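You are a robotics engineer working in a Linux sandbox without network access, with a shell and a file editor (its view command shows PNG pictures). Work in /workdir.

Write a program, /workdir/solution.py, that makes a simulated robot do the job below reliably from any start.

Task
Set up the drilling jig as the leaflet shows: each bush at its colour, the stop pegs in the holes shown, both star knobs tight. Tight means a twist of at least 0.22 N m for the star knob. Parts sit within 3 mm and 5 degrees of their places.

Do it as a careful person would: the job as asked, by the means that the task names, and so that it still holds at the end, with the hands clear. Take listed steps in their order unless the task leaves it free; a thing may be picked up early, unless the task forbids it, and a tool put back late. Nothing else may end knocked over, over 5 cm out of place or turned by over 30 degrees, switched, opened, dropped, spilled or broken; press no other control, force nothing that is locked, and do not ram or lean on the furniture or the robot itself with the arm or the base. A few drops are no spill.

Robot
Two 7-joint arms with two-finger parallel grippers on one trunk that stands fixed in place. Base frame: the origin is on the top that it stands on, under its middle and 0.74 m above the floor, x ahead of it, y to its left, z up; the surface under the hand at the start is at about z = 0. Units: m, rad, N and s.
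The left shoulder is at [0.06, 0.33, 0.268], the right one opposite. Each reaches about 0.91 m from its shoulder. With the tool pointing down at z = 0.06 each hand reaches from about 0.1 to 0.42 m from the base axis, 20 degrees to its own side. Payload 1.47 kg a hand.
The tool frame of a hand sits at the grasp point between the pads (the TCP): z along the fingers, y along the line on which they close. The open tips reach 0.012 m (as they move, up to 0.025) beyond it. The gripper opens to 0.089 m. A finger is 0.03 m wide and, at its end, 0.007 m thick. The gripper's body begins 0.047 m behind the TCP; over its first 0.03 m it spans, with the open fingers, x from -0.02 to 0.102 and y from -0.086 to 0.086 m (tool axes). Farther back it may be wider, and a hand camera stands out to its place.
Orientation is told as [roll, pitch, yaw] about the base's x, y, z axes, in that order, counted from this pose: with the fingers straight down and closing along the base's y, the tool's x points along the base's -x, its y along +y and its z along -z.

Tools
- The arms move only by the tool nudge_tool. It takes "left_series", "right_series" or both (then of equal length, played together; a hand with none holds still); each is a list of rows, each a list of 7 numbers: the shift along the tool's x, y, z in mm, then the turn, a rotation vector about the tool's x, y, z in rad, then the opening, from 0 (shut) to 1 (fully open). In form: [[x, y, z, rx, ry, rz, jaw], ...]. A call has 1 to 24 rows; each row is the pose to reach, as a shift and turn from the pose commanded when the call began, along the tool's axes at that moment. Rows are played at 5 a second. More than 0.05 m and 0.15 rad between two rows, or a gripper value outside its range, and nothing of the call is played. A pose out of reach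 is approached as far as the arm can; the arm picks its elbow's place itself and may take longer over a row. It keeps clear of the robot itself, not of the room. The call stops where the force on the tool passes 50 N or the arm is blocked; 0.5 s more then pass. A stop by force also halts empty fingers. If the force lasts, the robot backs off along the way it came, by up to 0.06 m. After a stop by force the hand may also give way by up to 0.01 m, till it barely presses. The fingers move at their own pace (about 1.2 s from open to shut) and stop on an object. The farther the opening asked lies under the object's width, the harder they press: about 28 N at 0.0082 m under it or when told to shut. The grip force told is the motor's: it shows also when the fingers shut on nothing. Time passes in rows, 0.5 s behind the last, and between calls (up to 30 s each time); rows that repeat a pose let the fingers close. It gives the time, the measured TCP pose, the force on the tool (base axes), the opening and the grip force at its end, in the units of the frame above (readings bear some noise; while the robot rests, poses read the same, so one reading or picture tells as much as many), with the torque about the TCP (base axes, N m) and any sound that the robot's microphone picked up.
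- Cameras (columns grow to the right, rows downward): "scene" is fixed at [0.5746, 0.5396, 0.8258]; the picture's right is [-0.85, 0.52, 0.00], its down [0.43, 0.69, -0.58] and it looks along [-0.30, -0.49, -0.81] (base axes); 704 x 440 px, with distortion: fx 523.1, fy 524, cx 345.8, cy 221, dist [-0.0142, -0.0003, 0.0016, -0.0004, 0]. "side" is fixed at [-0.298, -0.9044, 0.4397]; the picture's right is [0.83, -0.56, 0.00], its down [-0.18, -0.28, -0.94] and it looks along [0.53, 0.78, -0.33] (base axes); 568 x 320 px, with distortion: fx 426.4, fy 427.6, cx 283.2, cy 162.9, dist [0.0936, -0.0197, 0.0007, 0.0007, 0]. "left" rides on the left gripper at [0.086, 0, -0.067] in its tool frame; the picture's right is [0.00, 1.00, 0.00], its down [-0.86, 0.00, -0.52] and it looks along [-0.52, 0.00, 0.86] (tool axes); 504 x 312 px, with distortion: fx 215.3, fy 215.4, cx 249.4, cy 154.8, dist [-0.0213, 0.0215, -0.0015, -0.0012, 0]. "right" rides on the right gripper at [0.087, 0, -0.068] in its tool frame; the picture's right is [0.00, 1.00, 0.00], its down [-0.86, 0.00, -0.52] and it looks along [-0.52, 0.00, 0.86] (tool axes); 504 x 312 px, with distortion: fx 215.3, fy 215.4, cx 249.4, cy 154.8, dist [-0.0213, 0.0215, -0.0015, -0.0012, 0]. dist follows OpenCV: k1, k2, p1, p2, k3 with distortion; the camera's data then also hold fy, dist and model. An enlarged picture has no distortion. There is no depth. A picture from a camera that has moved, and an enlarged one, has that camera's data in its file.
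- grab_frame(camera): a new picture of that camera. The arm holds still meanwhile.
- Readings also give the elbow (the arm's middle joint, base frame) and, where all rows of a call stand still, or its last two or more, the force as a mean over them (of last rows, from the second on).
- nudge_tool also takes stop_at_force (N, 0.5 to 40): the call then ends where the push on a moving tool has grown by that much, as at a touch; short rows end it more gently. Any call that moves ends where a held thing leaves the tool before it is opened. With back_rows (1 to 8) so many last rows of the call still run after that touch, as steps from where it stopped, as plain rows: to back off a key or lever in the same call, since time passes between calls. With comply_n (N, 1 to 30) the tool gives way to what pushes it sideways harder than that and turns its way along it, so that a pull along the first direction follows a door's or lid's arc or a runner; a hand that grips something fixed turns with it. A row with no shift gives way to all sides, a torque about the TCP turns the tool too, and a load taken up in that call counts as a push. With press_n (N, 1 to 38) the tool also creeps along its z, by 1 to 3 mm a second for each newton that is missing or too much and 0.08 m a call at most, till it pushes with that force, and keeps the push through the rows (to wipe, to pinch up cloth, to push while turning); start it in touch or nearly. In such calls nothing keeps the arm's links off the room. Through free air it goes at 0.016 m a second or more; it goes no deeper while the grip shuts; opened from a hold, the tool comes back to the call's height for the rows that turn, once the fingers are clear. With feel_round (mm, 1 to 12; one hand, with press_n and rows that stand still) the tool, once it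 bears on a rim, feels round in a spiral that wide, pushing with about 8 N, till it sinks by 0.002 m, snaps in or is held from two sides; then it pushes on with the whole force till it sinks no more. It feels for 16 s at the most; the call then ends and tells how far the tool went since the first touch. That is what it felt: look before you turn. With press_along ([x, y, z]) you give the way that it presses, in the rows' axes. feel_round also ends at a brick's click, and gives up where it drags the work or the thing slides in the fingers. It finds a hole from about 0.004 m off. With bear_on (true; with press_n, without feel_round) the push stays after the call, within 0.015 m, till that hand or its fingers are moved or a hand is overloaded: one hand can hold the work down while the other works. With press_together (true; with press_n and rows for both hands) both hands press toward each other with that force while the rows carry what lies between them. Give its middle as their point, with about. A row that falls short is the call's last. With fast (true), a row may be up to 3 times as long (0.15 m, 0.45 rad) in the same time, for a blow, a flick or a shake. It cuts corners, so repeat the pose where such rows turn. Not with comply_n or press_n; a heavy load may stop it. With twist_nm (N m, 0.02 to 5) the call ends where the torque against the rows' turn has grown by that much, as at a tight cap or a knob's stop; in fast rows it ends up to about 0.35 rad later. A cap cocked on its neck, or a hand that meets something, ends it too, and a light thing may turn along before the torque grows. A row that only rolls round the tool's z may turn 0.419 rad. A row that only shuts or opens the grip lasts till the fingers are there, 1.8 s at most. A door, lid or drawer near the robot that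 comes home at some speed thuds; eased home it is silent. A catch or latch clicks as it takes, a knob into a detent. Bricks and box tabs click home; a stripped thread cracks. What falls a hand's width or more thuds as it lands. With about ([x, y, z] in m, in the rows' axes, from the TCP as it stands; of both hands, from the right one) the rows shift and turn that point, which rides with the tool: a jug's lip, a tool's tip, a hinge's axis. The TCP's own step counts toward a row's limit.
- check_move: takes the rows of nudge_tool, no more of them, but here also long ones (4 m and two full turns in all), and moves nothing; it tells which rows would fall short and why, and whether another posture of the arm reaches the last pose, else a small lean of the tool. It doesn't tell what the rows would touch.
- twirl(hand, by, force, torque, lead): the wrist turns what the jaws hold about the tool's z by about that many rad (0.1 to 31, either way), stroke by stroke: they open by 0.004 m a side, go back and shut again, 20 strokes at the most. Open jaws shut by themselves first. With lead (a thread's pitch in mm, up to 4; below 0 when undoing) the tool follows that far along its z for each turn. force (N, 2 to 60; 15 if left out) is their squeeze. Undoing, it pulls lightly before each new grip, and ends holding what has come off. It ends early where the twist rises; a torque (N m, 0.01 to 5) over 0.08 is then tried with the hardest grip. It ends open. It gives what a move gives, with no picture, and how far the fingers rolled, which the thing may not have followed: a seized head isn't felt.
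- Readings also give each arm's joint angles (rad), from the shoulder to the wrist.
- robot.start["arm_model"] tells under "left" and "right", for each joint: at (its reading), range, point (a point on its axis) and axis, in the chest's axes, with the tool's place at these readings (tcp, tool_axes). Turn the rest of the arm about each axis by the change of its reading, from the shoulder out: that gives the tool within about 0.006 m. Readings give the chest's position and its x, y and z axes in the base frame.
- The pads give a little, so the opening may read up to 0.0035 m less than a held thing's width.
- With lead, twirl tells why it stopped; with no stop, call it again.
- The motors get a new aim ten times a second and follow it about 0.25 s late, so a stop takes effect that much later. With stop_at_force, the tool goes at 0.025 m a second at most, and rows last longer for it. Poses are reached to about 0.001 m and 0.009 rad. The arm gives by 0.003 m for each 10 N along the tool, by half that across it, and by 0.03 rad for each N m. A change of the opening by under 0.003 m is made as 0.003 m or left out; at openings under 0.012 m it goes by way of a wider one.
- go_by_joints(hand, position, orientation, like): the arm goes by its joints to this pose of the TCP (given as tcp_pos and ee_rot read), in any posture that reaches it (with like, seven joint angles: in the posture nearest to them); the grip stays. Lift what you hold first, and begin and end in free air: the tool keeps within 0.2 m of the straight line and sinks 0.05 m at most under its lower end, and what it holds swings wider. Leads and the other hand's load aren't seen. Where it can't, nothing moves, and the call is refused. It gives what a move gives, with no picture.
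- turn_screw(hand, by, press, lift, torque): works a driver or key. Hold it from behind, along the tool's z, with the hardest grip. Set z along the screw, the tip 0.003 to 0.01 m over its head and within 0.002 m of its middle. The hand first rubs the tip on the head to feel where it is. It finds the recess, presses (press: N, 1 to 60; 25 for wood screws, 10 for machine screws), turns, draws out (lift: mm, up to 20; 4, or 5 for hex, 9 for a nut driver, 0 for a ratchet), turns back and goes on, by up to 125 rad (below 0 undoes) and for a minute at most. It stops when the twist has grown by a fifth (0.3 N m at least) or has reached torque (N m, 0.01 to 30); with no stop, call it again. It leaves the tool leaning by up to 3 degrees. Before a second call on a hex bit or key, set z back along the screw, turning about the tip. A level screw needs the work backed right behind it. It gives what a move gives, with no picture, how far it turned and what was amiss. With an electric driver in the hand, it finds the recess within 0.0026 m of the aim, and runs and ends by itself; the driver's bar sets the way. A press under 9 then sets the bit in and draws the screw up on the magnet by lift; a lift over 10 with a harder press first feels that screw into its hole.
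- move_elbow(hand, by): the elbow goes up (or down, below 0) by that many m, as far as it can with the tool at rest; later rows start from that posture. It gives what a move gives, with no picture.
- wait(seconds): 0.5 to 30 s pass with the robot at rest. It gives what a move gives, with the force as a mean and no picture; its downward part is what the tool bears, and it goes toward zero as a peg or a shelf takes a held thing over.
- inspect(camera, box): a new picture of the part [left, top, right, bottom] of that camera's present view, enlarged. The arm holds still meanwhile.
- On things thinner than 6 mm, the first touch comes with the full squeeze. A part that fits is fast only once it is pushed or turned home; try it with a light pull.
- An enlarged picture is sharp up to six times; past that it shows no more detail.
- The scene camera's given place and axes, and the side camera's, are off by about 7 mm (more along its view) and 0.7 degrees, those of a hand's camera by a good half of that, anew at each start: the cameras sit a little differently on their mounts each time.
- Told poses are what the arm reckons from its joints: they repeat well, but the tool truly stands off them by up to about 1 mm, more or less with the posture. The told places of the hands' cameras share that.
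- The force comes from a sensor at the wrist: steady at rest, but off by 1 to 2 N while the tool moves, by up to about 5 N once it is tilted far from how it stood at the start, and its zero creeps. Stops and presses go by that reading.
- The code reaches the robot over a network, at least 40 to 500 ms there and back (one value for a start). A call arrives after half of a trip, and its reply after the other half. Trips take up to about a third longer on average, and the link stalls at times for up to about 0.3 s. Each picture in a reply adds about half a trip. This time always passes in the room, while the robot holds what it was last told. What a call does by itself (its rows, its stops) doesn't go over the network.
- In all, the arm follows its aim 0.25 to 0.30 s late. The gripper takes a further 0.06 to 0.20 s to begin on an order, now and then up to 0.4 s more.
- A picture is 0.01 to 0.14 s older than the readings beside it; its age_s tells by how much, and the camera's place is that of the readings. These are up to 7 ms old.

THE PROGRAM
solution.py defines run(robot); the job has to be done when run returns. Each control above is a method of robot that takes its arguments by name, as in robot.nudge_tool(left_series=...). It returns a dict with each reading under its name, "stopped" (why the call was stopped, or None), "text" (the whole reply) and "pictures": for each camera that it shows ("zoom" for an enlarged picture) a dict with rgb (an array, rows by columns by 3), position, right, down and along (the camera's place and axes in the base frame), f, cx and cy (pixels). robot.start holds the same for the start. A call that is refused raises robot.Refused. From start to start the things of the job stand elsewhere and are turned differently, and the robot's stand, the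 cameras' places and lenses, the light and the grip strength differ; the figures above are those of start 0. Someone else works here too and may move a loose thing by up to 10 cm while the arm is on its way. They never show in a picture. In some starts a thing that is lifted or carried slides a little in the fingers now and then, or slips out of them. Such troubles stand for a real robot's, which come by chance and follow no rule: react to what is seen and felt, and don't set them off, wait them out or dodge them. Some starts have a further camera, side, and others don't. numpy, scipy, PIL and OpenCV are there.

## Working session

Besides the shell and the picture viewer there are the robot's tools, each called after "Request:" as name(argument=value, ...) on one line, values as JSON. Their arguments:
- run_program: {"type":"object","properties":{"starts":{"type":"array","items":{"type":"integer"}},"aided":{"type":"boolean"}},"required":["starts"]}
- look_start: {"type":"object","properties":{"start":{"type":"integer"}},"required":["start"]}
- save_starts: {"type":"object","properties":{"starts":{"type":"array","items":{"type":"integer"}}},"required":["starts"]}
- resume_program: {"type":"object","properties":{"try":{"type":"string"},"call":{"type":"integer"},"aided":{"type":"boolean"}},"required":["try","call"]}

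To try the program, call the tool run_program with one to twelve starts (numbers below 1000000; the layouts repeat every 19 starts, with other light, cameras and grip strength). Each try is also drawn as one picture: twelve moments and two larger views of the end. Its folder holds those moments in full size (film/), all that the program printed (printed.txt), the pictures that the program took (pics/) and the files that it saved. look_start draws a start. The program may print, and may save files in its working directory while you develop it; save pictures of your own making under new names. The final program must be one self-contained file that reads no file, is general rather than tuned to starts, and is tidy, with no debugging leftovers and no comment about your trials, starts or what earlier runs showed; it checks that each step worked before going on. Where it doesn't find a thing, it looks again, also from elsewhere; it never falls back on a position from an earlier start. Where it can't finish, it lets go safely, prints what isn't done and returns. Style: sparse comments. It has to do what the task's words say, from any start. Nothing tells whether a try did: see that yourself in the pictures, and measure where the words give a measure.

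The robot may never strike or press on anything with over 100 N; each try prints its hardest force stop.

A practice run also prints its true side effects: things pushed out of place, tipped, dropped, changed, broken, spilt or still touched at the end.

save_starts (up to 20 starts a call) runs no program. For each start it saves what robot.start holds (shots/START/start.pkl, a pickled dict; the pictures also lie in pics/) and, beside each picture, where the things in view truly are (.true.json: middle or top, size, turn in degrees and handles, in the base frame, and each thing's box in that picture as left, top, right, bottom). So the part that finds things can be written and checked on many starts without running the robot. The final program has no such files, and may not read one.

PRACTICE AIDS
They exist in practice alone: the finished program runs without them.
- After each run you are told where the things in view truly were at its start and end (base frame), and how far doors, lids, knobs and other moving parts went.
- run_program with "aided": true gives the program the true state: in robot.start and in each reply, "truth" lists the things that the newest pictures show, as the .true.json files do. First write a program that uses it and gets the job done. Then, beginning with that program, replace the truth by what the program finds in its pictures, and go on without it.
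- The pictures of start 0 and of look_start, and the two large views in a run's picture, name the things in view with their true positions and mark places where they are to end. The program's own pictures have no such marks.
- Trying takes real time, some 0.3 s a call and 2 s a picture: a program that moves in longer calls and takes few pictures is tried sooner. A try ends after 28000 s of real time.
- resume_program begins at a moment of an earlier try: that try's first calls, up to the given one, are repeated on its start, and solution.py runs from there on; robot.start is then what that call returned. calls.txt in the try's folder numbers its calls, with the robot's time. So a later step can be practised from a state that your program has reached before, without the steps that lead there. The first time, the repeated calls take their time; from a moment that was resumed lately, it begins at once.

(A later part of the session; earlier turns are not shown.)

```bash
cd /workdir && cat src/30_fit.py src/32_find.py
```

```text
# ---------------------------------------------------------------- fitting shapes to edges

def sample(image, pixels):
    p = np.asarray(pixels, np.float32)
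    flat = p.reshape(-1, 2)
    pad = -len(flat) % 1024 + 1024
    grid = np.vstack([flat, np.zeros((pad, 2), np.float32)]).reshape(-1, 1024, 2)
    out = cv2.remap(image, grid, None, cv2.INTER_LINEAR, borderMode=cv2.BORDER_REPLICATE)
    return out.reshape(-1, *image.shape[2:])[:len(flat)].reshape(p.shape[:-1] + image.shape[2:])


def smooth_of(view):
    if not hasattr(view, 'smooth'):
        view.smooth = cv2.GaussianBlur(view.rgb.astype(np.float32), (0, 0), 0.8)
    return view.smooth


def visible_edges(view, shape, T, screens=()):
    """Points in the part's frame, their pixels, the normals (toward a polygon's inside) and the dark sides."""
    eye = view.T[:3, 3]
    rows = shape.seen_from(apply(inv(T), eye))
    points = apply(T, rows[:, :3])
    pixels = view.project(points)
    keep = view.inside(pixels, 3) & ((points - eye) @ view.T[:3, 2] > 0.02)
    for s in (*screens, *view.screens):
        keep &= ~s.hides(eye, points, 0.6 * MM)
    tangent = unit(view.project(points + rows[:, 3:6] @ T[:3, :3].T * 1e-4) - pixels)
    normal = np.column_stack([tangent[:, 1], -tangent[:, 0]])
    return rows[keep, :3], pixels[keep], normal[keep], rows[keep, 6]


def edge_profiles(view, pixels, normal, dark, reach):
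    """Edge strength along each normal, at half-pixel offsets."""
    offsets = np.arange(-int(2 * reach) - 1, int(2 * reach) + 2) * 0.5
    line = pixels[:, None] + np.r_[offsets[0] - 1, offsets[0] - 0.5, offsets, offsets[-1] + 0.5,
                                   offsets[-1] + 1][:, None] * normal[:, None]
    side = np.column_stack([-normal[:, 1], normal[:, 0]])[:, None]
    colour = sum(sample(smooth_of(view), line + k * side) for k in (-1.2, 0, 1.2)) / 3
    step = colour[:, 4:] - colour[:, :-4]
    strength = np.linalg.norm(step, axis=-1) / np.sqrt(colour.mean(-1).mean(-1, keepdims=True) + 20)
    strength[step.sum(-1) * dark[:, None] > 0] *= 0.2
    return offsets, strength


def match_edges(view, pixels, normal, dark, reach):
    """Offset of the best edge along each normal, and a weight for it."""
    offsets, s = edge_profiles(view, pixels, normal, dark, reach)
    peaks = (s[:, 1:-1] >= s[:, :-2]) & (s[:, 1:-1] > s[:, 2:])
    merit = np.sqrt(s[:, 1:-1]) * peaks * np.exp(-0.7 * (offsets[1:-1] / reach) ** 2)
    i, n = merit.argmax(1) + 1, np.arange(len(s))
    a, b, c = s[n, i - 1], s[n, i], s[n, i + 1]
    offset = offsets[i] + 0.5 * np.clip(0.5 * (a - c) / np.minimum(a - 2 * b + c, -1e-6), -1, 1)
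    return offset, np.clip((b - 0.35) / 1.0, 0, 1) * (merit.max(1) > 0)


def moved_by(T, d, about=np.zeros(3)):
    R = turn(d[3:]) @ T[:3, :3]
    return pose(apply(T, about) + d[:3] - R @ about, R)


def scale_at(view, point):
    """Pixels per metre."""
    return view.f[0] / max((point - view.T[:3, 3]) @ view.T[:3, 2], 0.03)


def fit(views, shape, T, slack, reach, screens=(), axes=np.eye(3)):
    """Refines a pose. slack: its prior spread in mm and degrees along the given axes; reach: search width in m.

    Returns the pose and the share of the visible edges that were found where it puts them."""
    slack = np.array(slack, float) * ([MM] * 3 + [np.pi / 180] * 3)
    basis = np.kron(np.eye(2), axes)[:, slack > 0] * slack[slack > 0]
    x = np.zeros(basis.shape[1])
    for shrink in (1, 0.7, 0.45, 0.25, 0.12, 0, 0):
        found = []
        for view in views:
            now = moved_by(T, basis @ x, shape.middle)
            points, pixels, normal, dark = visible_edges(view, shape, now, screens)
            if len(points):
                width = np.clip(reach * shrink * scale_at(view, now[:3, 3]), 2.0, 60)
                offset, weight = match_edges(view, pixels, normal, dark, width)
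                found.append((view, points, pixels + offset[:, None] * normal, normal, weight, np.full(len(points), width)))
        if not found:
            return T, 0.0
        weight, width = (np.concatenate([f[k] for f in found]) for k in (4, 5))

        def misses(x):
            now = moved_by(T, basis @ x, shape.middle)
            return np.concatenate([((v.project(apply(now, p)) - u) * n).sum(1) for v, p, u, n, _, _ in found])

        r = misses(x)
        J = np.column_stack([(misses(x + e * 1e-3) - r) / 1e-3 for e in np.eye(len(x))])
        step = np.zeros(len(x))
        for soft in (0.6, 0.4, 0.3, 0.25, 0.25):
            w = weight / (1 + ((r + J @ step) / (soft * width)) ** 2) ** 2 / (0.4 * width + 0.7) ** 2
            step = -np.linalg.solve(J.T @ (J * w[:, None]) + np.eye(len(x)), J.T @ (w * r) + x)
        x = x + step
    hits = weight * np.exp(-0.5 * ((r + J @ step) / 1.0) ** 2)
    return moved_by(T, basis @ x, shape.middle), float(hits.sum() / max(len(hits), 20))
# ---------------------------------------------------------------- finding shapes by paint and edges

# Relative to the bench top: log(R/G), log(B/G), the darkest and the brightest log level; then spread and most glare.
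PAINTS = {'bench': (0, 0, -1.5, 0.2, 0.035, 0.2), 'beech': (0.01, -0.14, 0.2, 0.9, 0.04, 0.35),
          'pine': (-0.09, -0.11, 0.25, 1.0, 0.04, 0.3), 'birch': (-0.12, 0.06, 0.35, 1.2, 0.035, 0.5),
          'grey': (-0.25, 0.19, -0.4, 1.4, 0.06, 0), 'black': (-0.24, 0.19, -1.4, 0.25, 0.075, 0),
          'brass': (0.08, -0.8, -1.2, 1.0, 0.14, 0.45), 'yellow': (-0.07, -0.75, -0.4, 1.1, 0.08, 0.55),
          'red': (0.55, 0.06, -0.8, 0.8, 0.08, 0.55), 'green': (-0.62, -0.17, -0.8, 0.8, 0.08, 0.55),
          'blue': (-0.6, 0.52, -0.8, 0.8, 0.07, 0.45)}
GLARE = np.array([-0.26, 0.21])
LOOK_ALIKE = [('pine', 'birch'), ('brass', 'yellow'), ('grey', 'black')]


def tones_of(view):
    logs = np.log(smooth_of(view) + 8)
    return np.dstack([logs[..., 0] - logs[..., 1], logs[..., 2] - logs[..., 1], logs.mean(-1)])


def bench_hue(view):
    """The bench's hue in this camera, from a picture that shows much of it."""
    pixels = np.stack(np.meshgrid(np.arange(2, view.width, 4), np.arange(2, view.height, 4)), -1).reshape(-1, 2)
    x, y, _ = view.on_level(pixels, 0).T
    tones = tones_of(view)[pixels[:, 1], pixels[:, 0]][(x > 0) & (x < 0.62) & (np.abs(y) < 0.55)]
    mode = np.array([0.28, -0.22, 4.45])
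    for width in (2, 1.5, 1, 1, 0.7, 0.7):
        weights = np.exp(-0.5 * (((tones - mode) / (width * np.array([0.06, 0.06, 0.25]))) ** 2).sum(1)) + 1e-12
        mode = weights @ tones / weights.sum()
    return mode[:2]


def paint_map(view, paint):
    """How likely each pixel is to show this paint."""
    def likeness(name):
        *hue, low, high, spread, glare = PAINTS[name]
        off, way, level = tones[..., :2] - np.float32(hue), np.float32(GLARE - hue), tones[..., 2]
        off -= np.clip(off @ way / (way @ way + 1e-6), -0.5 * glare, glare)[..., None] * way
        return np.exp(-0.5 * (((off / spread) ** 2).sum(-1) + ((level - np.clip(level, low, high)) / 0.15) ** 2))

    if paint not in view.maps:
        tones = tones_of(view) - np.r_[view.hue, 0].astype(np.float32)
        levels = tones[..., 2][np.linalg.norm(tones[..., :2], axis=-1) < 0.035]
        tones[..., 2] -= np.median(levels) if len(levels) > 4000 else 4.3
        like = {name: likeness(name) for name in PAINTS}
        for name in PAINTS:
            kin = next((group for group in LOOK_ALIKE if name in group), (name,))
            others = np.max([like[other] for other in PAINTS if other not in kin], axis=0)
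            view.maps[name] = (like[name] / (like[name] + others + 0.04)).astype(np.float16)
    return view.maps[paint]


def edge_map(view, blur):
    """The colour gradient's tensor (xx, xy, yy) at a blur in pixels."""
    blur = round(max(blur, 0.9), 1)
    if blur not in view.maps:
        image = cv2.GaussianBlur(view.rgb.astype(np.float32), (0, 0), blur)
        gx, gy = (cv2.Sobel(image, -1, *d) * blur / 8 / np.sqrt(image.mean(-1, keepdims=True) + 20) for d in ((1, 0), (0, 1)))
        view.maps[blur] = np.dstack([(gx * gx).sum(-1), (gx * gy).sum(-1), (gy * gy).sum(-1)]).astype(np.float32)
    return view.maps[blur]


def uncovered(view, solids):
    """A mask of the pixels that show none of these solids."""
    mask = np.zeros((view.height, view.width), np.uint8)
    mask[2:-2, 2:-2] = 1
    for s in solids:
        corners = s.surface(0.02)
        corners = corners[(corners - view.T[:3, 3]) @ view.T[:3, 2] > 0.01]
        if len(corners):
            cv2.fillConvexPoly(mask, cv2.convexHull(np.clip(view.project(corners), -9000, 9000).astype(np.int32)), 0)
    return mask


def look_up(view, image, points):
    """An image's values at these points, and whether they are in the picture and not behind a finger."""
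    if not hasattr(view, 'free'):
        view.free = uncovered(view, view.screens)
    pixels = np.clip(view.project(points) + 0.5, 0, [view.width - 1, view.height - 1]).astype(int)
    return image[pixels[..., 1], pixels[..., 0]], view.free[pixels[..., 1], pixels[..., 0]]


def painted(view, shape, T, shifts=np.zeros((1, 3))):
    """The share of a shape's faces that show its paint, for each shift of its pose."""
    points, weights = shape.faces_seen(T, view.T[:3, 3])
    values, seen = look_up(view, paint_map(view, shape.paint), points + shifts[:, None])
    return (values * seen) @ weights / np.maximum(seen @ weights, 0.7 * weights.sum() + 1e-9)


def outlined(view, shape, T, shifts, step):
    """How well a shape's edges lie on the picture's, to within a step, for each shift of its pose."""
    rows = shape.seen_from(apply(inv(T), view.T[:3, 3]))
    rows = rows[::len(rows) // 90 + 1]
    points = apply(T, rows[:, :3])
    tx, ty = unit(view.project(points + rows[:, 3:6] @ T[:3, :3].T * 1e-4) - view.project(points)).T
    tensor, seen = look_up(view, edge_map(view, 0.55 * step * scale_at(view, apply(T, shape.middle))), points + shifts[:, None])
    xx, xy, yy = np.moveaxis(tensor, -1, 0)
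    along = np.maximum(xx * tx * tx + 2 * xy * tx * ty + yy * ty * ty, 0)
    across = np.maximum(np.sqrt(np.maximum(xx + yy - along, 0)) - np.sqrt(along), 0)
    return (across / (across + 0.5) * seen).sum(1) / np.maximum(seen.sum(1), 0.7 * len(rows))


def guesses(view, kind, spots, step):
    """(merit, pose, stance) of the best places for a part among the spots under its middle, best first."""
    shape, centre, found = SHAPES[kind], spots.mean(0), []
    for stance, rests in enumerate(RESTS[kind]):
        own = []
        for rest in rests:
            T = shifted(rest, centre)
            paint = painted(view, shape, T, spots - centre)
            keep = np.argsort(-paint)[:60 if shape.radius < 0.05 else 1500]
            keep = keep[paint[keep] > max(0.15, 0.6 * paint.max())]
            if len(keep):
                merit = outlined(view, shape, T, spots[keep] - centre, step) * np.sqrt(paint[keep])
                own.append((merit.max(), shifted(rest, spots[keep[merit.argmax()]]), stance))
        found += sorted(own, key=lambda g: -g[0])[:2]
    return sorted(found, key=lambda g: -g[0])


def grid(centre, half_x, half_y, step):
    x, y = np.meshgrid(np.arange(-half_x, half_x + 1e-9, step), np.arange(-half_y, half_y + 1e-9, step), indexing='ij')
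    return np.stack([centre[0] + x, centre[1] + y, 0 * x], -1)


def step_for(kind):
    return float(np.clip(SHAPES[kind].radius / 14, 0.003, 0.008))


def scan(view, kind, spots, known):
    """Guesses for each patch of the part's paint in a wide picture. spots: a grid on what the part may rest on."""
    shape, step = SHAPES[kind], step_for(kind)
    tops = spots + Z * apply(RESTS[kind][0][0], shape.hull[np.abs(shape.solids[0].distance(shape.hull)) < 1e-4])[:, 2].max()
    paint, seen = look_up(view, paint_map(view, shape.paint) * cv2.erode(uncovered(view, known), None), tops)
    paint = ndimage.gaussian_filter(paint.astype(float) * seen * ((tops - view.T[:3, 3]) @ view.T[:3, 2] > 0.05), 1.3)
    likely, found = paint > 0.25, []
    while likely.any() and len(found) < 14:
        best = spots[np.unravel_index(np.argmax(paint * likely), paint.shape)]
        near = np.linalg.norm((spots - best)[..., :2], axis=-1) < 1.3 * shape.radius
        found.append(guesses(view, kind, spots[near & ndimage.binary_dilation(likely)], step)[:1])
        likely &= ~near
    return [g for one in found for g in one]


def level_axes(T):
    """Upright axes whose y lies along the part's y, or across a part that has tipped."""
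    y = unit(np.cross(Z, T[:3, 2]) if abs(T[2, 2]) < 0.9 else T[:3, 1] * [1, 1, 0])
    return np.column_stack([np.cross(y, Z), y, Z])


def judge(views, kind, T, reach, height=0.0, screens=()):
    """A resting part's fitted pose, and a score for its edges and its paint. height: how unsure that is, in mm."""
    shape, tipped = SHAPES[kind], abs(T[2, 2]) < 0.9
    slack = (reach / MM, reach / MM, height, 4 * (kind == 'fence'), 3 * (tipped and kind not in ('fence', 'riser')),
             0 if kind in ROUND and not tipped else 5)
    T, edges = fit(views, shape, T, slack, reach, screens, level_axes(T))
    return T, edges * np.sqrt(min(1.0, 1.5 * max(painted(view, shape, T)[0] for view in views)))
```

```bash
cd /workdir && cat src/40_eyes.py
```

```text
# ---------------------------------------------------------------- looking round

COUNTS = {'holder': 1, 'bar': 1, 'washer': 2, 'fence': 1, 'riser': 2, 'knob': 2, **dict.fromkeys(BORES, 1), 'peg': 2}
RIVALS = ('yellow', 'peg', 'knob', 'washer')
SEEN, SURE = 0.42, 0.66


def cube(point, half):
    return point + half * np.array(list(itertools.product((-1, 1), repeat=3)))


def calibrate(views, T):
    """The camera's error on its mount and the plate's pose, from pictures of the plate taken from all round."""
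    shape, mount = SHAPES['plate'], np.eye(4)

    def changed(x):
        return mount @ pose(x[:3] * MM, turn(x[3:6] * MM)), moved_by(T, np.r_[x[6:8], 0, 0, 0, x[8]] * MM)

    def misses(x):
        tried, plate = changed(x)
        out = [x * 0.02]
        for view, points, pixels, normal, weight in found:
            view.mount = tried
            out.append(((view.project(apply(plate, points)) - pixels) * normal).sum(1) * weight)
        return np.concatenate(out)

    for reach in (0.008, 0.003, 0.001, 0.001):
        found = []
        for view in views:
            view.mount = mount
            points, pixels, normal, dark = visible_edges(view, shape, fit([view], shape, T, (5, 5, 5, 0.3, 0.3, 1), reach)[0])
            if len(points):
                offset, weight = match_edges(view, pixels, normal, dark, 2.0)
                found.append((view, points, pixels + offset[:, None] * normal, normal, weight))
        best = least_squares(misses, np.zeros(9), loss='soft_l1', f_scale=0.5)
        mount, T = changed(best.x)
    return mount, T, np.median(np.abs(best.fun))


def marks_of(view, T):
    """The bar's pose with its colour marks toward its -x, their order from its +y, and how plainly they show."""
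    readings = []
    for way in (T, T @ flat_pose(0, 0, 0, np.pi)):
        points = apply(way, np.array([[(x, y + dy, 14) for x in (-16, -14) for dy in (-7, 0, 7)] for _, y in BUSH_HOLES]) * MM)
        shares = {c: np.prod(look_up(view, paint_map(view, c), points), axis=0).mean(1) for c in BORES}
        readings += [(np.mean([shares[c][i] for i, c in enumerate(order)]), order, way) for order in itertools.permutations(BORES)]
    best, second = sorted(readings, key=lambda r: -r[0])[:2]
    return best[2], best[1], best[0] - second[0]


class Eyes:
    """Finds the things on the bench and keeps the room's list of them."""

    def __init__(self, room):
        self.room, self.wide = room, []

    def overview(self, arm, point, distances=(0.36, 0.44, 0.3), **options):
        if not any(self.room.go_to_see(arm, point, d, **options) for d in distances):
            return None
        view = arm.look()
        if arm.hue is None:
            arm.hue = view.hue = bench_hue(view)
        return view

    def find_plate(self):
        room = self.room
        for y, arm in itertools.product((0.0, 0.15, -0.15), room.arms[::-1]):
            view = self.overview(arm, np.array([0.28, y, 0]), (0.48, 0.54))
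            found = scan(view, 'plate', grid((0.3, 0.05), 0.2, 0.4, step_for('plate')), []) if view else []
            for _, T, _ in sorted(found, key=lambda g: -g[0])[:2]:
                T, score = judge([view], 'plate', T, 0.012, 5)
                if score > 0.55:
                    room.plate = Thing('plate', flat_pose(*T[:2, 3], 0, yaw_of(T)), score)
                    room.things.append(room.plate)
                    return
        raise Trouble('the base plate was not found')

    def learn_camera(self, arm):
        room, plate, views = self.room, self.room.plate, []
        self.overview(arm, plate.middle - 0.08 * X)
        for distance in (1.0, 1.3):
            for yaw, pitch, d, y in ((0, 0.2, 0.19, 0.08), (0, 0.2, 0.19, -0.08), (1.57, 0, 0.22, 0), (1.57, 0.54, 0.34, 0),
                                     (3.14, 0.3, 0.19, 0.08), (3.14, 0.3, 0.19, -0.08), (-1.57, 0, 0.22, 0), (-1.57, 0.5, 0.3, 0)):
                if room.go_to_see(arm, apply(plate.T, [0, y, PLATE_TOP * MM]), d * distance,
                                  lambda back, R: abs(wrap(yaw_of(R) - np.pi - yaw)), pitches=(pitch,)):
                    views.append(arm.look(apply(plate.T, plate.shape.hull * 1.05)))
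            if len(views) >= 5:
                arm.mount, arm.plate, miss = calibrate(views, plate.T)
                log('calibrated', arm.side, len(views), arm.mount[:3, 3] * 1e3, np.degrees(turn_of(arm.mount[:3, :3])), arm.plate[:3, 3] * 1e3, np.degrees(yaw_of(arm.plate)), miss)
                if miss < 0.6:
                    plate.T = arm.plate
                    return
        raise Trouble(f'the {arm.side} camera could not be lined up with the plate')

    def find_leaflet(self):
        room = self.room
        for (y, x), arm in itertools.product(((0, -0.5), (0.08, -0.3), (-0.08, -0.65)), room.by_nearness(room.plate.middle)):
            view = self.overview(arm, apply(room.plate.T, [0.22, y, 0.14]), (0.4, 0.46), pitches=(0.0, -0.2),
                                 cost=lambda back, R: np.linalg.norm(back - [x, 0, 0.85]), screened=False)
            spots = grid(apply(room.plate.T, [0.23, 0, 0]), 0.1, 0.18, 0.008).reshape(-1, 3)
            for _, T, _ in guesses(view, 'leaflet', spots, 0.008) if view else []:
                T, score = judge([view], 'leaflet', T, 0.012)
                log('leaflet', apply(T, [0.0965, 0, 0]), np.degrees(yaw_of(T)) - 90, score)
                if score > 0.5:
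                    room.leaflet = T
                    return
        raise Trouble('the leaflet was not found')

    def read_leaflet(self):
        """The holes that the leaflet's view from above shows pegs in."""
        room, expected = self.room, self.room.leaflet @ PLAN
        for (x, distance), arm in itertools.product(((-0.6, 0.3), (-0.4, 0.36), (-0.75, 0.42)), room.by_nearness(expected[:3, 3])):
            if room.go_to_see(arm, expected[:3, 3], distance, lambda back, R: np.linalg.norm(back - [x, 0, 0.8]), pitches=(0.0, -0.2)):
                view = arm.look(apply(expected, SHAPES['plan'].hull * 1.4))
                T, score = fit([view], SHAPES['plan'], expected, (6, 6, 3, 1, 1, 2), 0.009, axes=expected[:3, :3])
                discs = np.array([ring(4, 0, hole, n=8)[:, :3] for hole in PEG_HOLES]) * PLAN_SCALE
                tones, seen = look_up(view, tones_of(view), apply(T, discs))
                blueness = tones[..., 1].mean(1)
                order = np.argsort(blueness)
                log('plan', score, (inv(expected) @ T)[:3, 3] * 1e3, blueness)
                if score > 0.6 and seen.all() and blueness[order[2]] - blueness[order[1]] > 0.15:
                    return [PEG_HOLES[i] for i in sorted(order[:2])]
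        raise Trouble('the leaflet could not be read')

    def slabs(self):
        return [t.solids()[0] for t in self.room.things if t.kind in ('plate', 'holder') or (t.kind == 'bar' and t.fitted)]

    def ground(self, spots):
        """The spots, raised to about where a part would rest on a slab or in its holes."""
        spots = np.array(spots)
        for slab in self.slabs():
            over = slab.distance(spots * [1, 1, 0] + Z * slab.T[2, 3]) < 0
            spots[over, 2] = np.maximum(spots[over, 2], slab.T[2, 3] + slab.half[2] - 0.007)
        return spots

    def sinking(self, kind, T):
        """How far a part lies above the surface, or the seat in a hole, that it is nearest to."""
        middle, levels = apply(T, SHAPES[kind].middle), [0.0, STAND_HEIGHTS.get(kind, 0) * MM]
        for slab in self.slabs():
            if slab.distance(np.r_[middle[:2], slab.T[2, 3]]) < 0.01:
                top = slab.T[2, 3] + slab.half[2]
                levels += [top, top - SHANKS.get(kind, 0) * MM * (T[2, 2] > 0.95)]
        return min(apply(T, SHAPES[kind].hull)[:, 2].min() - np.array(levels), key=abs)

    def refine(self, views, kind, T, reach, without=()):
        screens = self.room.low(without) + self.room.tall() + self.room.bases
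        T, score = judge(views, kind, T, reach, 8, screens)
        above, ray = self.sinking(kind, T), apply(T, SHAPES[kind].middle) - views[-1].T[:3, 3]
        if above < 4 * MM:
            rested, again = judge(views, kind, shifted(T, -ray * above / ray[2]), 1.5 * MM, 0, screens)
            if again > 0.85 * score or above < -4 * MM:
                return rested, again
        return T, 0.9 * score

    def is_free(self, kind, T, without=()):
        room, middle = self.room, apply(T, SHAPES[kind].middle)
        solids = room.low(without) + room.tall() + room.bases + room.fixtures * (kind not in STAND_HEIGHTS)
        return clearance(middle[None], solids) > (-1 if kind == 'washer' else 4) * MM

    def identify(self, view, kinds, point, radius, without=()):
        """The part, of one of these kinds, that a close picture shows near the point; or None."""
        found = []
        for kind in kinds:
            step = max(step_for(kind) * 0.55, radius / 16)
            spots = self.ground(grid(point, radius, radius, step)).reshape(-1, 3)
            tried = guesses(view, kind, spots, step)
            for merit, T, _ in [g for g in tried if g[0] > 0.7 * tried[0][0]][:5]:
                T, score = self.refine([view], kind, T, 2 * step, without)
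                log('      tried', kind, round(merit, 2), round(score, 2), apply(T, SHAPES[kind].middle) * 1e3, round(np.degrees(tilt_of(T))))
                score *= 1.0 if T[2, 2] > 0.9 else 0.88
                if score > SEEN and self.is_free(kind, T, without):
                    found.append(Thing(kind, T, score))
        best = max(found, key=lambda t: t.score, default=None)
        if best and best.kind == 'bar':
            best.T, best.marks, plain = marks_of(view, best.T)
            log('marks', best.marks, plain)
            return best if plain > 0.12 else None
        return best

    def examine(self, kind, point, aside=0.0):
        """Takes a close look at a place where a part of this kind may be."""
        room, radius = self.room, SHAPES[kind].radius
        for arm, distance in itertools.product(room.by_nearness(point), np.array([0.19, 0.3, 0.42]) + radius):
            outward = turn(Z * aside) @ unit((point - arm.base) * [1, 1, 0])
            if room.go_to_see(arm, point, distance, lambda back, R: abs(back[2] - 0.9) - 0.3 * back @ outward,
                              pitches=(-0.25, 0.0, 0.2, 0.4)):
                view = arm.look(cube(point, 0.85 * radius + 0.018))
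                return self.identify(view, RIVALS if kind in RIVALS else (kind,), point, 0.02 + 0.1 * radius)
        return None

    def look_again(self, arm, thing):
        """Brings a part's pose up to date from where the hand hovers. Returns how far it has shifted and turned."""
        was, radius = thing.T, thing.shape.radius
        view = arm.look(cube(thing.middle, 0.85 * radius + 0.012))
        T, score = self.refine([view], thing.kind, was, 3 * MM, [thing])
        if score < min(0.85 * thing.score, SURE):
            other = self.identify(view, (thing.kind,), thing.middle, 0.025, [thing])
            if other and other.score > score + 0.05:
                T, score = other.T, other.score
        log('again', thing.kind, round(score, 2), (T - was)[:3, 3] * 1e3, round(np.degrees(between(was, T)[1]), 1))
        if score < SEEN:
            raise Trouble(f'the {thing.name} is no longer where it was')
        thing.T = T
        return between(was, T)

    def survey(self, turn_by=0.0):
        """Wide pictures of the whole bench."""
        self.wide = []
        for arm, side in zip(self.room.arms, (1, -1)):
            for x, y in ((-0.19, 0.14), (0.1, 0.14), (0.12, 0.45), (-0.19, 0.45)):
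                point = apply(self.room.plate.T, [x, side * y, 0])
                self.glance(arm, np.maximum(point, [0.15, -9, 0]), turn_by)

    def glance(self, arm, point, turn_by=0.0):
        outward = turn(Z * turn_by) @ unit((point - arm.base) * [1, 1, 0])
        view = self.overview(arm, point, cost=lambda back, R: 1 - back[2] + 0.15 * R[:, 0] @ -outward)
        self.wide += [view] * bool(view)
        return view

    def candidates(self, kind):
        room, found = self.room, []
        (near, far), (right, left) = BENCH
        spots = apply(room.plate.T, grid(((near + far) / 2, 0), (far - near) / 2, left, step_for(kind)))
        spots = self.ground(spots)
        known = room.low(room.all_of('plate') + room.all_of('holder')) + room.bases + POLE + room.card()
        known += room.fixtures * (kind not in STAND_HEIGHTS)
        for view in self.wide:
            found += [(merit, apply(T, SHAPES[kind].middle)) for merit, T, _ in scan(view, kind, spots, known) if self.is_free(kind, T)]
        best = []
        for merit, point in sorted(found, key=lambda f: -f[0]):
            if merit > 0.2 and all(np.linalg.norm(point - other) > 0.012 + 0.3 * SHAPES[kind].radius for _, other in best):
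                best.append((merit, point))
        log('candidates', kind, [(round(m, 2), (p * 1e3).round().tolist()) for m, p in best[:5]])
        return [point for _, point in best]

    def missing(self):
        return [kind for kind, count in COUNTS.items() if len(self.room.all_of(kind)) < count]

    def note(self, thing):
        room = self.room
        room.things.append(thing)
        log('FOUND', thing.kind, round(thing.score, 2), thing.middle * 1e3, 'tilt', round(np.degrees(tilt_of(thing.T))), 'yaw', round(np.degrees(yaw_of(thing.T))))
        if thing.kind == 'bar' and thing.T[2, 3] > 0.015 and not thing.fitted:
            room.fixtures += [s.moved(thing.T) for s in BAR_REST]
        pair = [t.T[:3, 3] for t in room.all_of('washer') if abs(t.T[2, 3] - 0.022) < 0.003]
        if thing.kind == 'washer' and len(pair) == 2:
            at = flat_pose(*np.mean(pair, axis=0)[:2], 0, np.arctan2(*(pair[1] - pair[0])[1::-1]))
            room.fixtures += [s.moved(at) for s in WASHER_STAND]

    def confirmed(self, thing, aside, enough):
        """A doubtful find counts once a look from another side agrees with it."""
        if thing is None or thing.score > SURE:
            return thing
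        again = self.examine(thing.kind, thing.middle, aside + 1.7)
        if again is None or again.score > SURE:
            return again
        agree = again.kind == thing.kind and np.linalg.norm(again.middle - thing.middle) < 0.006
        return max(thing, again, key=lambda t: t.score) if agree and thing.score + again.score > 2 * enough else None

    def pursue(self, aside=0.0, enough=0.53):
        """Follows up the wide pictures for each kind that is short."""
        for kind in self.missing():
            for point in self.candidates(kind)[:6] if kind in self.missing() else []:
                if kind in self.missing() and clearance(point[None], self.room.low()) > -2 * MM * (kind != 'washer'):
                    thing = self.confirmed(self.examine(kind, point, aside), aside, enough)
                    if thing and thing.kind in self.missing():
                        self.note(thing)

    def take_stock(self, near=None):
        """Looks for the parts that are short, first round a place where one was lost."""
        for turn_by in (0.0, 2.0) if near is not None else ():
            if self.missing():
                self.wide = []
                any(self.glance(arm, near * [1, 1, 0], turn_by) for arm in self.room.by_nearness(near))
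                self.pursue(turn_by)
        for turn_by, enough in ((0.0, 0.53), (1.4, 0.5), (-1.4, 0.45)):
            if self.missing():
                self.survey(turn_by)
                self.pursue(turn_by, enough)
```

```bash
cd /workdir && cat src/50_grips.py src/52_hands.py
```

```text
# ---------------------------------------------------------------- grips

# Per kind, in mm: width between the pads, height of the grip on the part, its usual and its least depth from the tips.
HOLDS = {'fence': (18, 27, 9, 4), 'riser': (36, 22, 12, 5), 'bar': (38, 7, 6, 4), 'washer': (24, 1.25, 3.25, 0.3),
         'knob': (35, 18.5, 9.5, 4), 'peg': (22, 23, 6.5, 3), **dict.fromkeys(BORES, (22, 20, 4.8, 3))}
TURNS = {'fence': 2, 'bar': 1, 'riser': 4, 'knob': 6}
# In mm above its seat: where a part first meets what it goes into or onto, and where the fingers let go of it.
ENTRIES = {'riser': STUD_TOP - PLATE_TOP, 'bar': STUD_TOP - 48, 'washer': STUD_TOP - BAR_TOP,
           'knob': STUD_TOP - BAR_TOP - 2.5, **SHANKS}
EARLY = {'washer': 4, 'peg': 4, **dict.fromkeys(BORES, 4)}
PASS_COST = 3.0


class Grip:
    """A tool pose in the part's frame. The part's point centre lies deep from the tips and across from the pads' middle."""

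    def __init__(self, cost, width, R, centre, deep, across=0.0):
        self.cost, self.width = cost, width * MM
        self.T = pose(np.array(centre) * MM - R @ [across * MM, 0, tip_reach(self.width) - deep * MM], R)


def lean_of(grasp):
    """The angle between the tool's axis and the part's."""
    return np.pi - tilt_of(grasp)


def variants(kind, T):
    n = TURNS.get(kind, 24)
    return [T @ flat_pose(0, 0, 0, 2 * np.pi * k / n) for k in range(n)]


def upper_grips(kind):
    """Grips that leave the part's underside free."""
    width, height, usual, least = HOLDS[kind]
    styles = [(0.0, 0, 0), (0.25, 0, 7), (0.25, 0, -7)]
    styles += [(2.5 * lean + 0.1 * (not across), s * lean, -s * across)
               for lean in (0.15, 0.3, 0.45, 0.65, 0.9) for s in (-1, 1) for across in (8, 0)]
    yaws = {'fence': (np.pi / 2,), 'bar': (np.pi / 2, -np.pi / 2)}.get(kind, (0.0,))
    places = (0, -25, 25, -50, 50) if kind in ('fence', 'bar') else (0,)
    return [Grip(cost + abs(along) / 45 + 0.4 * (deep < usual), width, tool_down(yaw, lean), (0, along, height), deep, across)
            for (cost, lean, across), yaw, along, deep in itertools.product(styles, yaws, places, (usual, least))]


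def lower_grips(kind):
    """Grips on a part that has tipped, which leave its top free for the other hand."""
    if kind == 'fence':
        return [Grip(0.3 * abs(lean), width, R @ turn(Z * flip) @ turn(Y * lean), (0, along, height), deep)
                for width, R, height, deep in ((24, turn(Y * np.pi / 2) @ turn(Z * np.pi / 2), 25, 5), (18, turn(Z * np.pi / 2), 17, 5))
                for flip in (0, np.pi) for along in (-25, 25) for lean in (0, -0.3, 0.3)]
    if kind in ('bar', 'washer'):
        return []
    width, height, deep = (36, 7, 8) if kind == 'riser' else (16, 5, 5)
    grips = [Grip(0.0, width, turn(Y * lean), (0, 0, height), deep) for lean in (0, -0.3, 0.3)]
    return grips + [Grip(abs(lean - 1.45), width, tool_down(0, s * lean), (0, 0, height), deep, s * across)
                    for s in (-1, 1) for lean, across in ((1.34, 10), (1.57, 10), (1.9, 10), (2.2, 10))]


GRIPS = {kind: sorted(upper_grips(kind), key=lambda grip: grip.cost) for kind in HOLDS}
PASSES = {kind: lower_grips(kind) for kind in HOLDS}


class Planner:
    """Chooses the arm, the grip and the places for a part."""

    def __init__(self, room):
        self.room = room

    def hand_room(self, T, gap, solids):
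        """Free space round the hand at a pose and on its way there; the body counts as needing 5 mm more."""
        fingers, least = finger_points(round(gap / MM)), 0.012
        for at in (T, backed(T, 0.02), backed(T, 0.05), shifted(T, Z * 0.02)):
            least = min(clearance(apply(at, fingers), solids, least), clearance(apply(at, HAND_POINTS), solids, least + 0.005) - 0.005)
            if least < 0:
                break
        return least

    def stands(self, arm, poses, tool, gaps, solids):
        """(cost, part's pose, opening) for those of the part's poses at which the arm can hold it so, best first."""
        found = []
        for T in poses:
            _, radius, _, lean_x, lean_y, twist = arm.polar(T @ tool)
            if abs(twist) < 2.7 and np.hypot(lean_x, lean_y) < 1.15:
                room, gap = max((self.hand_room(T @ tool, g, solids) + 0.15 * g, g) for g in gaps)
                room -= 0.15 * gap
                cost = 1.2 * np.exp(-room / 0.002) + 0.1 * (twist / 2) ** 4 + 30 * (max(gaps) - gap) + 2 * max(0.0, radius - 0.45)
                if room > 0.7 * MM:
                    found.append((cost + 0.5 * np.hypot(lean_x, lean_y), T, gap))
        for option in sorted(found, key=lambda option: option[0]):
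            if all(self.room.posture(arm, backed(option[1] @ tool, by)) is not None for by in (0.0, 0.05)):
                yield option

    def picks(self, arm, thing, grip, T=None):
        return self.stands(arm, variants(thing.kind, thing.T if T is None else T), grip.T,
                           (grip.width + 0.008, grip.width + 0.014), self.room.solids([thing]))

    def places(self, arm, thing, tool, width, T):
        return self.stands(arm, variants(thing.kind, T), tool, (width + 0.006,), self.room.solids([thing]))

    def seats(self, arm, thing, tool, width, goal):
        """Ways to put the part in its seat with this grasp. A knob has to be held squarely, to be turned."""
        off_axis = np.hypot(*tool[:2, 3]) > 3 * MM and thing.kind == 'knob'
        if off_axis or lean_of(tool) > {'knob': 0.06, 'washer': 0.1}.get(thing.kind, 0.5):
            return iter(())
        return self.places(arm, thing, tool, width, shifted(goal, Z * EARLY.get(thing.kind, 0) * MM))

    def plans(self, thing, goal):
        """(arm, grip, part's pose, opening) to take a part by, best first. Grips that need a second one count as dear."""
        found = []
        for grip in GRIPS[thing.kind]:
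            if sum(plan[0] < grip.cost + 0.1 for plan in found) >= 4:
                break
            for arm in self.room.arms:
                picks = list(itertools.islice(self.picks(arm, thing, grip), 2))
                if picks:
                    then = next(self.seats(arm, thing, grip.T, grip.width, goal), (1.6,))[0]
                    found += [(grip.cost + cost + then, arm, grip, T, gap) for cost, T, gap in picks]
        for grip, arm in itertools.product(PASSES[thing.kind] * bool(tilt_of(thing.T) > 0.6), self.room.arms):
            for cost, T, gap in itertools.islice(self.picks(arm, thing, grip), 2):
                found.append((PASS_COST + grip.cost + cost, arm, grip, T, gap))
        found.sort(key=lambda plan: plan[0])
        log('plans', thing.kind, len(found), [(round(c, 2), a.side[0], round(g.cost, 2), round(lean_of(g.T), 2), round(gap * 1e3)) for c, a, g, T, gap in found[:4]])
        return [plan[1:] for plan in found]

    def resting_places(self, arm, goal):
        """Free places on the bench for the held part, from which it can go straight to its seat."""
        thing, room = arm.held, self.room
        solids = room.solids()[1:]
        spots = grid((0.3, 0), 0.16, 0.52, 0.02).reshape(-1, 3)
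        free = np.min([s.distance(spots + Z * 0.005) for s in solids], axis=0) - min(thing.shape.radius, 0.03)
        cost = 30 * np.maximum(0.075 - free, 0) + np.linalg.norm(spots - goal[:3, 3], axis=1)
        for spot in spots[np.argsort(cost)[:240:3]]:
            for yaw in (0, 0.8, 1.6, 2.4) if thing.kind in ('fence', 'bar') else (0,):
                T = flat_pose(*spot, yaw)
                if clearance(np.vstack([s.surface(0.01) for s in thing.solids(T)]), solids) < 0.02:
                    continue
                place = next(self.places(arm, thing, inv(arm.grasp), arm.gap, T), None)
                if place and any(next(self.picks(other, thing, grip, place[1]), None)
                                 and next(self.seats(other, thing, grip.T, grip.width, goal), None)
                                 for grip in GRIPS[thing.kind][:2] for other in room.arms):
                    yield place[1]

    def meetings(self, giver, taker):
        """(part's pose in the air, taker's tool in the part's frame, its width) for a hand-over."""
        thing, room, give = giver.held, self.room, inv(giver.grasp)
        hand = [s.moved(give) for s in HAND_BODY + finger_solids(giver.gap) + finger_solids(giver.gap + 0.012)]
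        options = []
        for grip in GRIPS[thing.kind]:
            for T in variants(thing.kind, np.eye(4))[::3 if thing.kind in ROUND else 1] if lean_of(grip.T) < 0.01 else ():
                free = self.hand_room(T @ grip.T, grip.width + 0.012, hand)
                if free > 1.5 * MM:
                    options.append((0.5 * grip.cost + 2 * np.exp(-free / 0.005), T @ grip.T, grip.width))
        solids, across = room.solids(), unit(taker.base - giver.base)
        for _, take, width in sorted(options, key=lambda option: option[0])[:8]:
            apart = unit(give[:3, 2] - take[:3, 2])
            down = unit(np.cross(apart, np.cross(give[:3, 2] + take[:3, 2] + 0.05 * give[:3, 0], apart)))
            for roll, point in itertools.product((0, -0.5, 0.5, 1.57, -1.57, 3.14), ((0.3, 0, 0.3), (0.36, 0, 0.38))):
                R = np.column_stack([across, -Z, np.cross(across, -Z)]) @ np.array([apart, down, np.cross(apart, down)])
                T = pose(point, turn(Y * roll) @ R)
                if all(clearance(apply(at, HAND_POINTS), solids) > 0.04 and room.posture(arm, at) is not None
                       for arm, tool in ((giver, give), (taker, take)) for at in (T @ tool, backed(T @ tool, 0.08))):
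                    yield T, take, width
                    break
# ---------------------------------------------------------------- taking and carrying

IN_HAND = np.array([3, 0.7, 3, 1, 5, 1])


def corners_of(thing, T=None, grow=1.25):
    points = apply(thing.T if T is None else T, thing.shape.hull)
    middle = (points.min(0) + points.max(0)) / 2
    return middle + (points - middle) * grow


def hover_for(thing):
    return 0.12 if thing.shape.radius > 0.05 else 0.07


class Hands:
    """Takes parts, passes them from hand to hand and sets them down."""

    def __init__(self, room, eyes):
        self.room, self.eyes, self.planner = room, eyes, Planner(room)

    def pick(self, thing, goal):
        """The arm that now holds the part; None if the part has shifted, so that the grip has to be chosen anew."""
        room = self.room
        for arm, grip, T, gap in self.planner.plans(thing, goal)[:10]:
            if room.travel(arm, backed(T @ grip.T, hover_for(thing))) and arm.reaches([T @ grip.T]):
                break
        else:
            raise Trouble(f'no grip on the {thing.name} can be reached')
        arm.set_gap(gap + 0.02)
        tool = inv(thing.T) @ T @ grip.T
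        distance, angle = self.eyes.look_again(arm, thing)
        if distance > 2.5 * MM or angle > 0.07:
            return None
        flat = thing.kind == 'washer' and thing.T[2, 3] < (thing.T @ tool)[2, 3] - tip_reach(grip.width)
        self.close_on(arm, thing, thing.T @ tool, grip.width, gap, 2 * MM * flat)
        self.note_hold(arm)
        on_jig = room.plate.solids()[0].distance(thing.middle * [1, 1, 0]) < 1e-6
        up = shifted(arm.aim, Z * (0.022 + ENTRIES[thing.kind] * MM * on_jig))
        if arm.follow([up], step=0.01, stop_at_force=35) or arm.follow([backed(arm.aim, 0.04)], step=0.02):
            raise Trouble(f'the {thing.name} could not be lifted')
        return arm

    def close_on(self, arm, thing, at, width, gap, beyond=0.0):
        """beyond: how far the fingertips feel on for the surface under a thin part."""
        arm.opening = gap
        arm.follow([at], step=0.01, stop_at_force=5)
        if between(arm.T, at)[0] > 3 * MM:
            raise Trouble(f'the fingers met something on their way to the {thing.name}')
        if beyond:
            arm.follow([backed(at, -2 * beyond)], step=0.5 * MM, stop_at_force=2)
        arm.set_gap(0.0)
        if abs(arm.gap - width) > 4 * MM:
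            arm.set_gap(gap)
            raise Trouble(f'the fingers missed the {thing.name}')
        arm.held, arm.width, arm.grasp, arm.bias = thing, width, inv(arm.T) @ thing.T, np.zeros(3)

    def note_hold(self, arm):
        """Finds the part in the fingers while its depth is still known, and how far a free fit is off from that."""
        thing = arm.held
        view = arm.look(corners_of(thing))
        axes, back = view.tool[:3, :3], inv(view.tool)
        T, score = fit([view], thing.shape, thing.T, (2, 3, 0.1, 1.5, 1.5, 4), 3 * MM, axes=axes)
        if score > 0.3:
            free = fit([view], thing.shape, T, IN_HAND, 2 * MM, axes=axes)[0]
            log('hold', thing.kind, round(score, 2), ((back @ T) - arm.grasp)[:3, 3] * 1e3, 'bias', (back @ free - back @ T)[:3, 3] * 1e3)
            arm.grasp, arm.bias = back @ T, (back @ free - back @ T)[:3, 3]

    def has_slid(self, arm):
        """Measures the part in the fingers anew."""
        thing, was = arm.held, arm.grasp
        if arm.is_empty:
            raise Trouble(f'the {thing.name} has left the fingers')
        view = arm.look(corners_of(thing, arm.T @ was, 1.25 + 0.01 / thing.shape.radius))
        tries = [(0, 0, 0, 1)] + [(x, z, angle, 1.5) for x, z, angle in itertools.product((-6, 0, 6), (0, 6), (-0.25, 0, 0.25))]
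        best, most = None, 0.0
        for x, z, angle, wide in tries:
            start = shifted(moved_by(was, np.r_[x * MM, 0, z * MM, 0, angle, 0], apply(inv(was), Z * 0.018)), arm.bias)
            T, score = fit([view], thing.shape, view.tool @ start, wide * IN_HAND, wide * 3 * MM, axes=view.tool[:3, :3])
            if score > most + 0.03:
                best, most = T, score
            if most > 0.55:
                break
        if most < 0.3:
            raise Trouble(f'the {thing.name} is not to be seen in the fingers')
        arm.grasp = shifted(inv(view.tool) @ best, -arm.bias)
        distance, angle = between(was, arm.grasp)
        log('held', thing.kind, round(most, 2), (arm.grasp - was)[:3, 3] * 1e3, np.degrees(turn_of(arm.grasp[:3, :3] @ was[:3, :3].T)))
        return distance > 2 * MM or angle > 0.04

    def let_go(self, arm, T):
        thing = arm.held
        arm.set_gap(arm.width + 0.007)
        arm.held, thing.T = None, T
        if arm.follow([backed(arm.aim, 0.03)], step=0.01, stop_at_force=6):
            raise Trouble(f'the fingers caught on something beside the {thing.name}')
        arm.follow([backed(arm.aim, hover_for(thing) - 0.03)])
        arm.set_gap(arm.width + 0.03)

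    def set_down(self, arm, goal):
        """Stands the held part on a free place on the bench."""
        thing, room = arm.held, self.room
        for T in itertools.islice(self.planner.resting_places(arm, goal), 6):
            if room.travel(arm, shifted(T @ inv(arm.grasp), Z * 0.06)) and arm.reaches([T @ inv(arm.grasp)]):
                self.has_slid(arm)
                at = T @ inv(arm.grasp)
                arm.follow([shifted(at, Z * 0.004)], step=0.01, stop_at_force=4) \
                    or arm.follow([shifted(at, -Z * 0.004)], step=0.001, stop_at_force=2.5)
                if arm.T[2, 3] < at[2, 3] + 0.003:
                    return self.let_go(arm, T)
                arm.follow([shifted(arm.aim, Z * 0.06)])
        raise Trouble(f'there is no place to set the {thing.name} down')

    def hand_over(self, giver):
        """Passes the held part to the other hand, which takes it from its top."""
        room, thing, taker = self.room, giver.held, self.room.other(giver)
        for T, take, width in itertools.islice(self.planner.meetings(giver, taker), 6):
            if (room.travel(giver, T @ inv(giver.grasp)) and room.travel(taker, backed(T @ take, 0.08), alone=False)
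                    and taker.reaches([T @ take])):
                break
        else:
            raise Trouble(f'the hands find no way to pass the {thing.name}')
        taker.set_gap(width + 0.03)
        self.has_slid(giver)
        thing.T = giver.T @ giver.grasp
        views = [arm.look(corners_of(thing, grow=1.5)) for arm in (giver, taker)]
        views[1].screens += [s.moved(giver.T) for s in finger_solids(giver.gap)]
        thing.T, score = fit(views, thing.shape, thing.T, (2, 2, 2, 2, 2, 2), 3 * MM)
        log('meeting', round(score, 2), (thing.T - giver.T @ giver.grasp)[:3, 3] * 1e3, np.degrees(turn_of(thing.T[:3, :3] @ (giver.T @ giver.grasp)[:3, :3].T)))
        if score < 0.3:
            raise Trouble(f'the {thing.name} is not to be seen between the hands')
        self.close_on(taker, thing, thing.T @ take, width, width + 0.012)
        giver.set_gap(giver.width + 0.012)
        giver.held = None
        giver.follow([backed(giver.aim, 0.08)], step=0.01, stop_at_force=8)
        self.note_hold(taker)
        return taker
```

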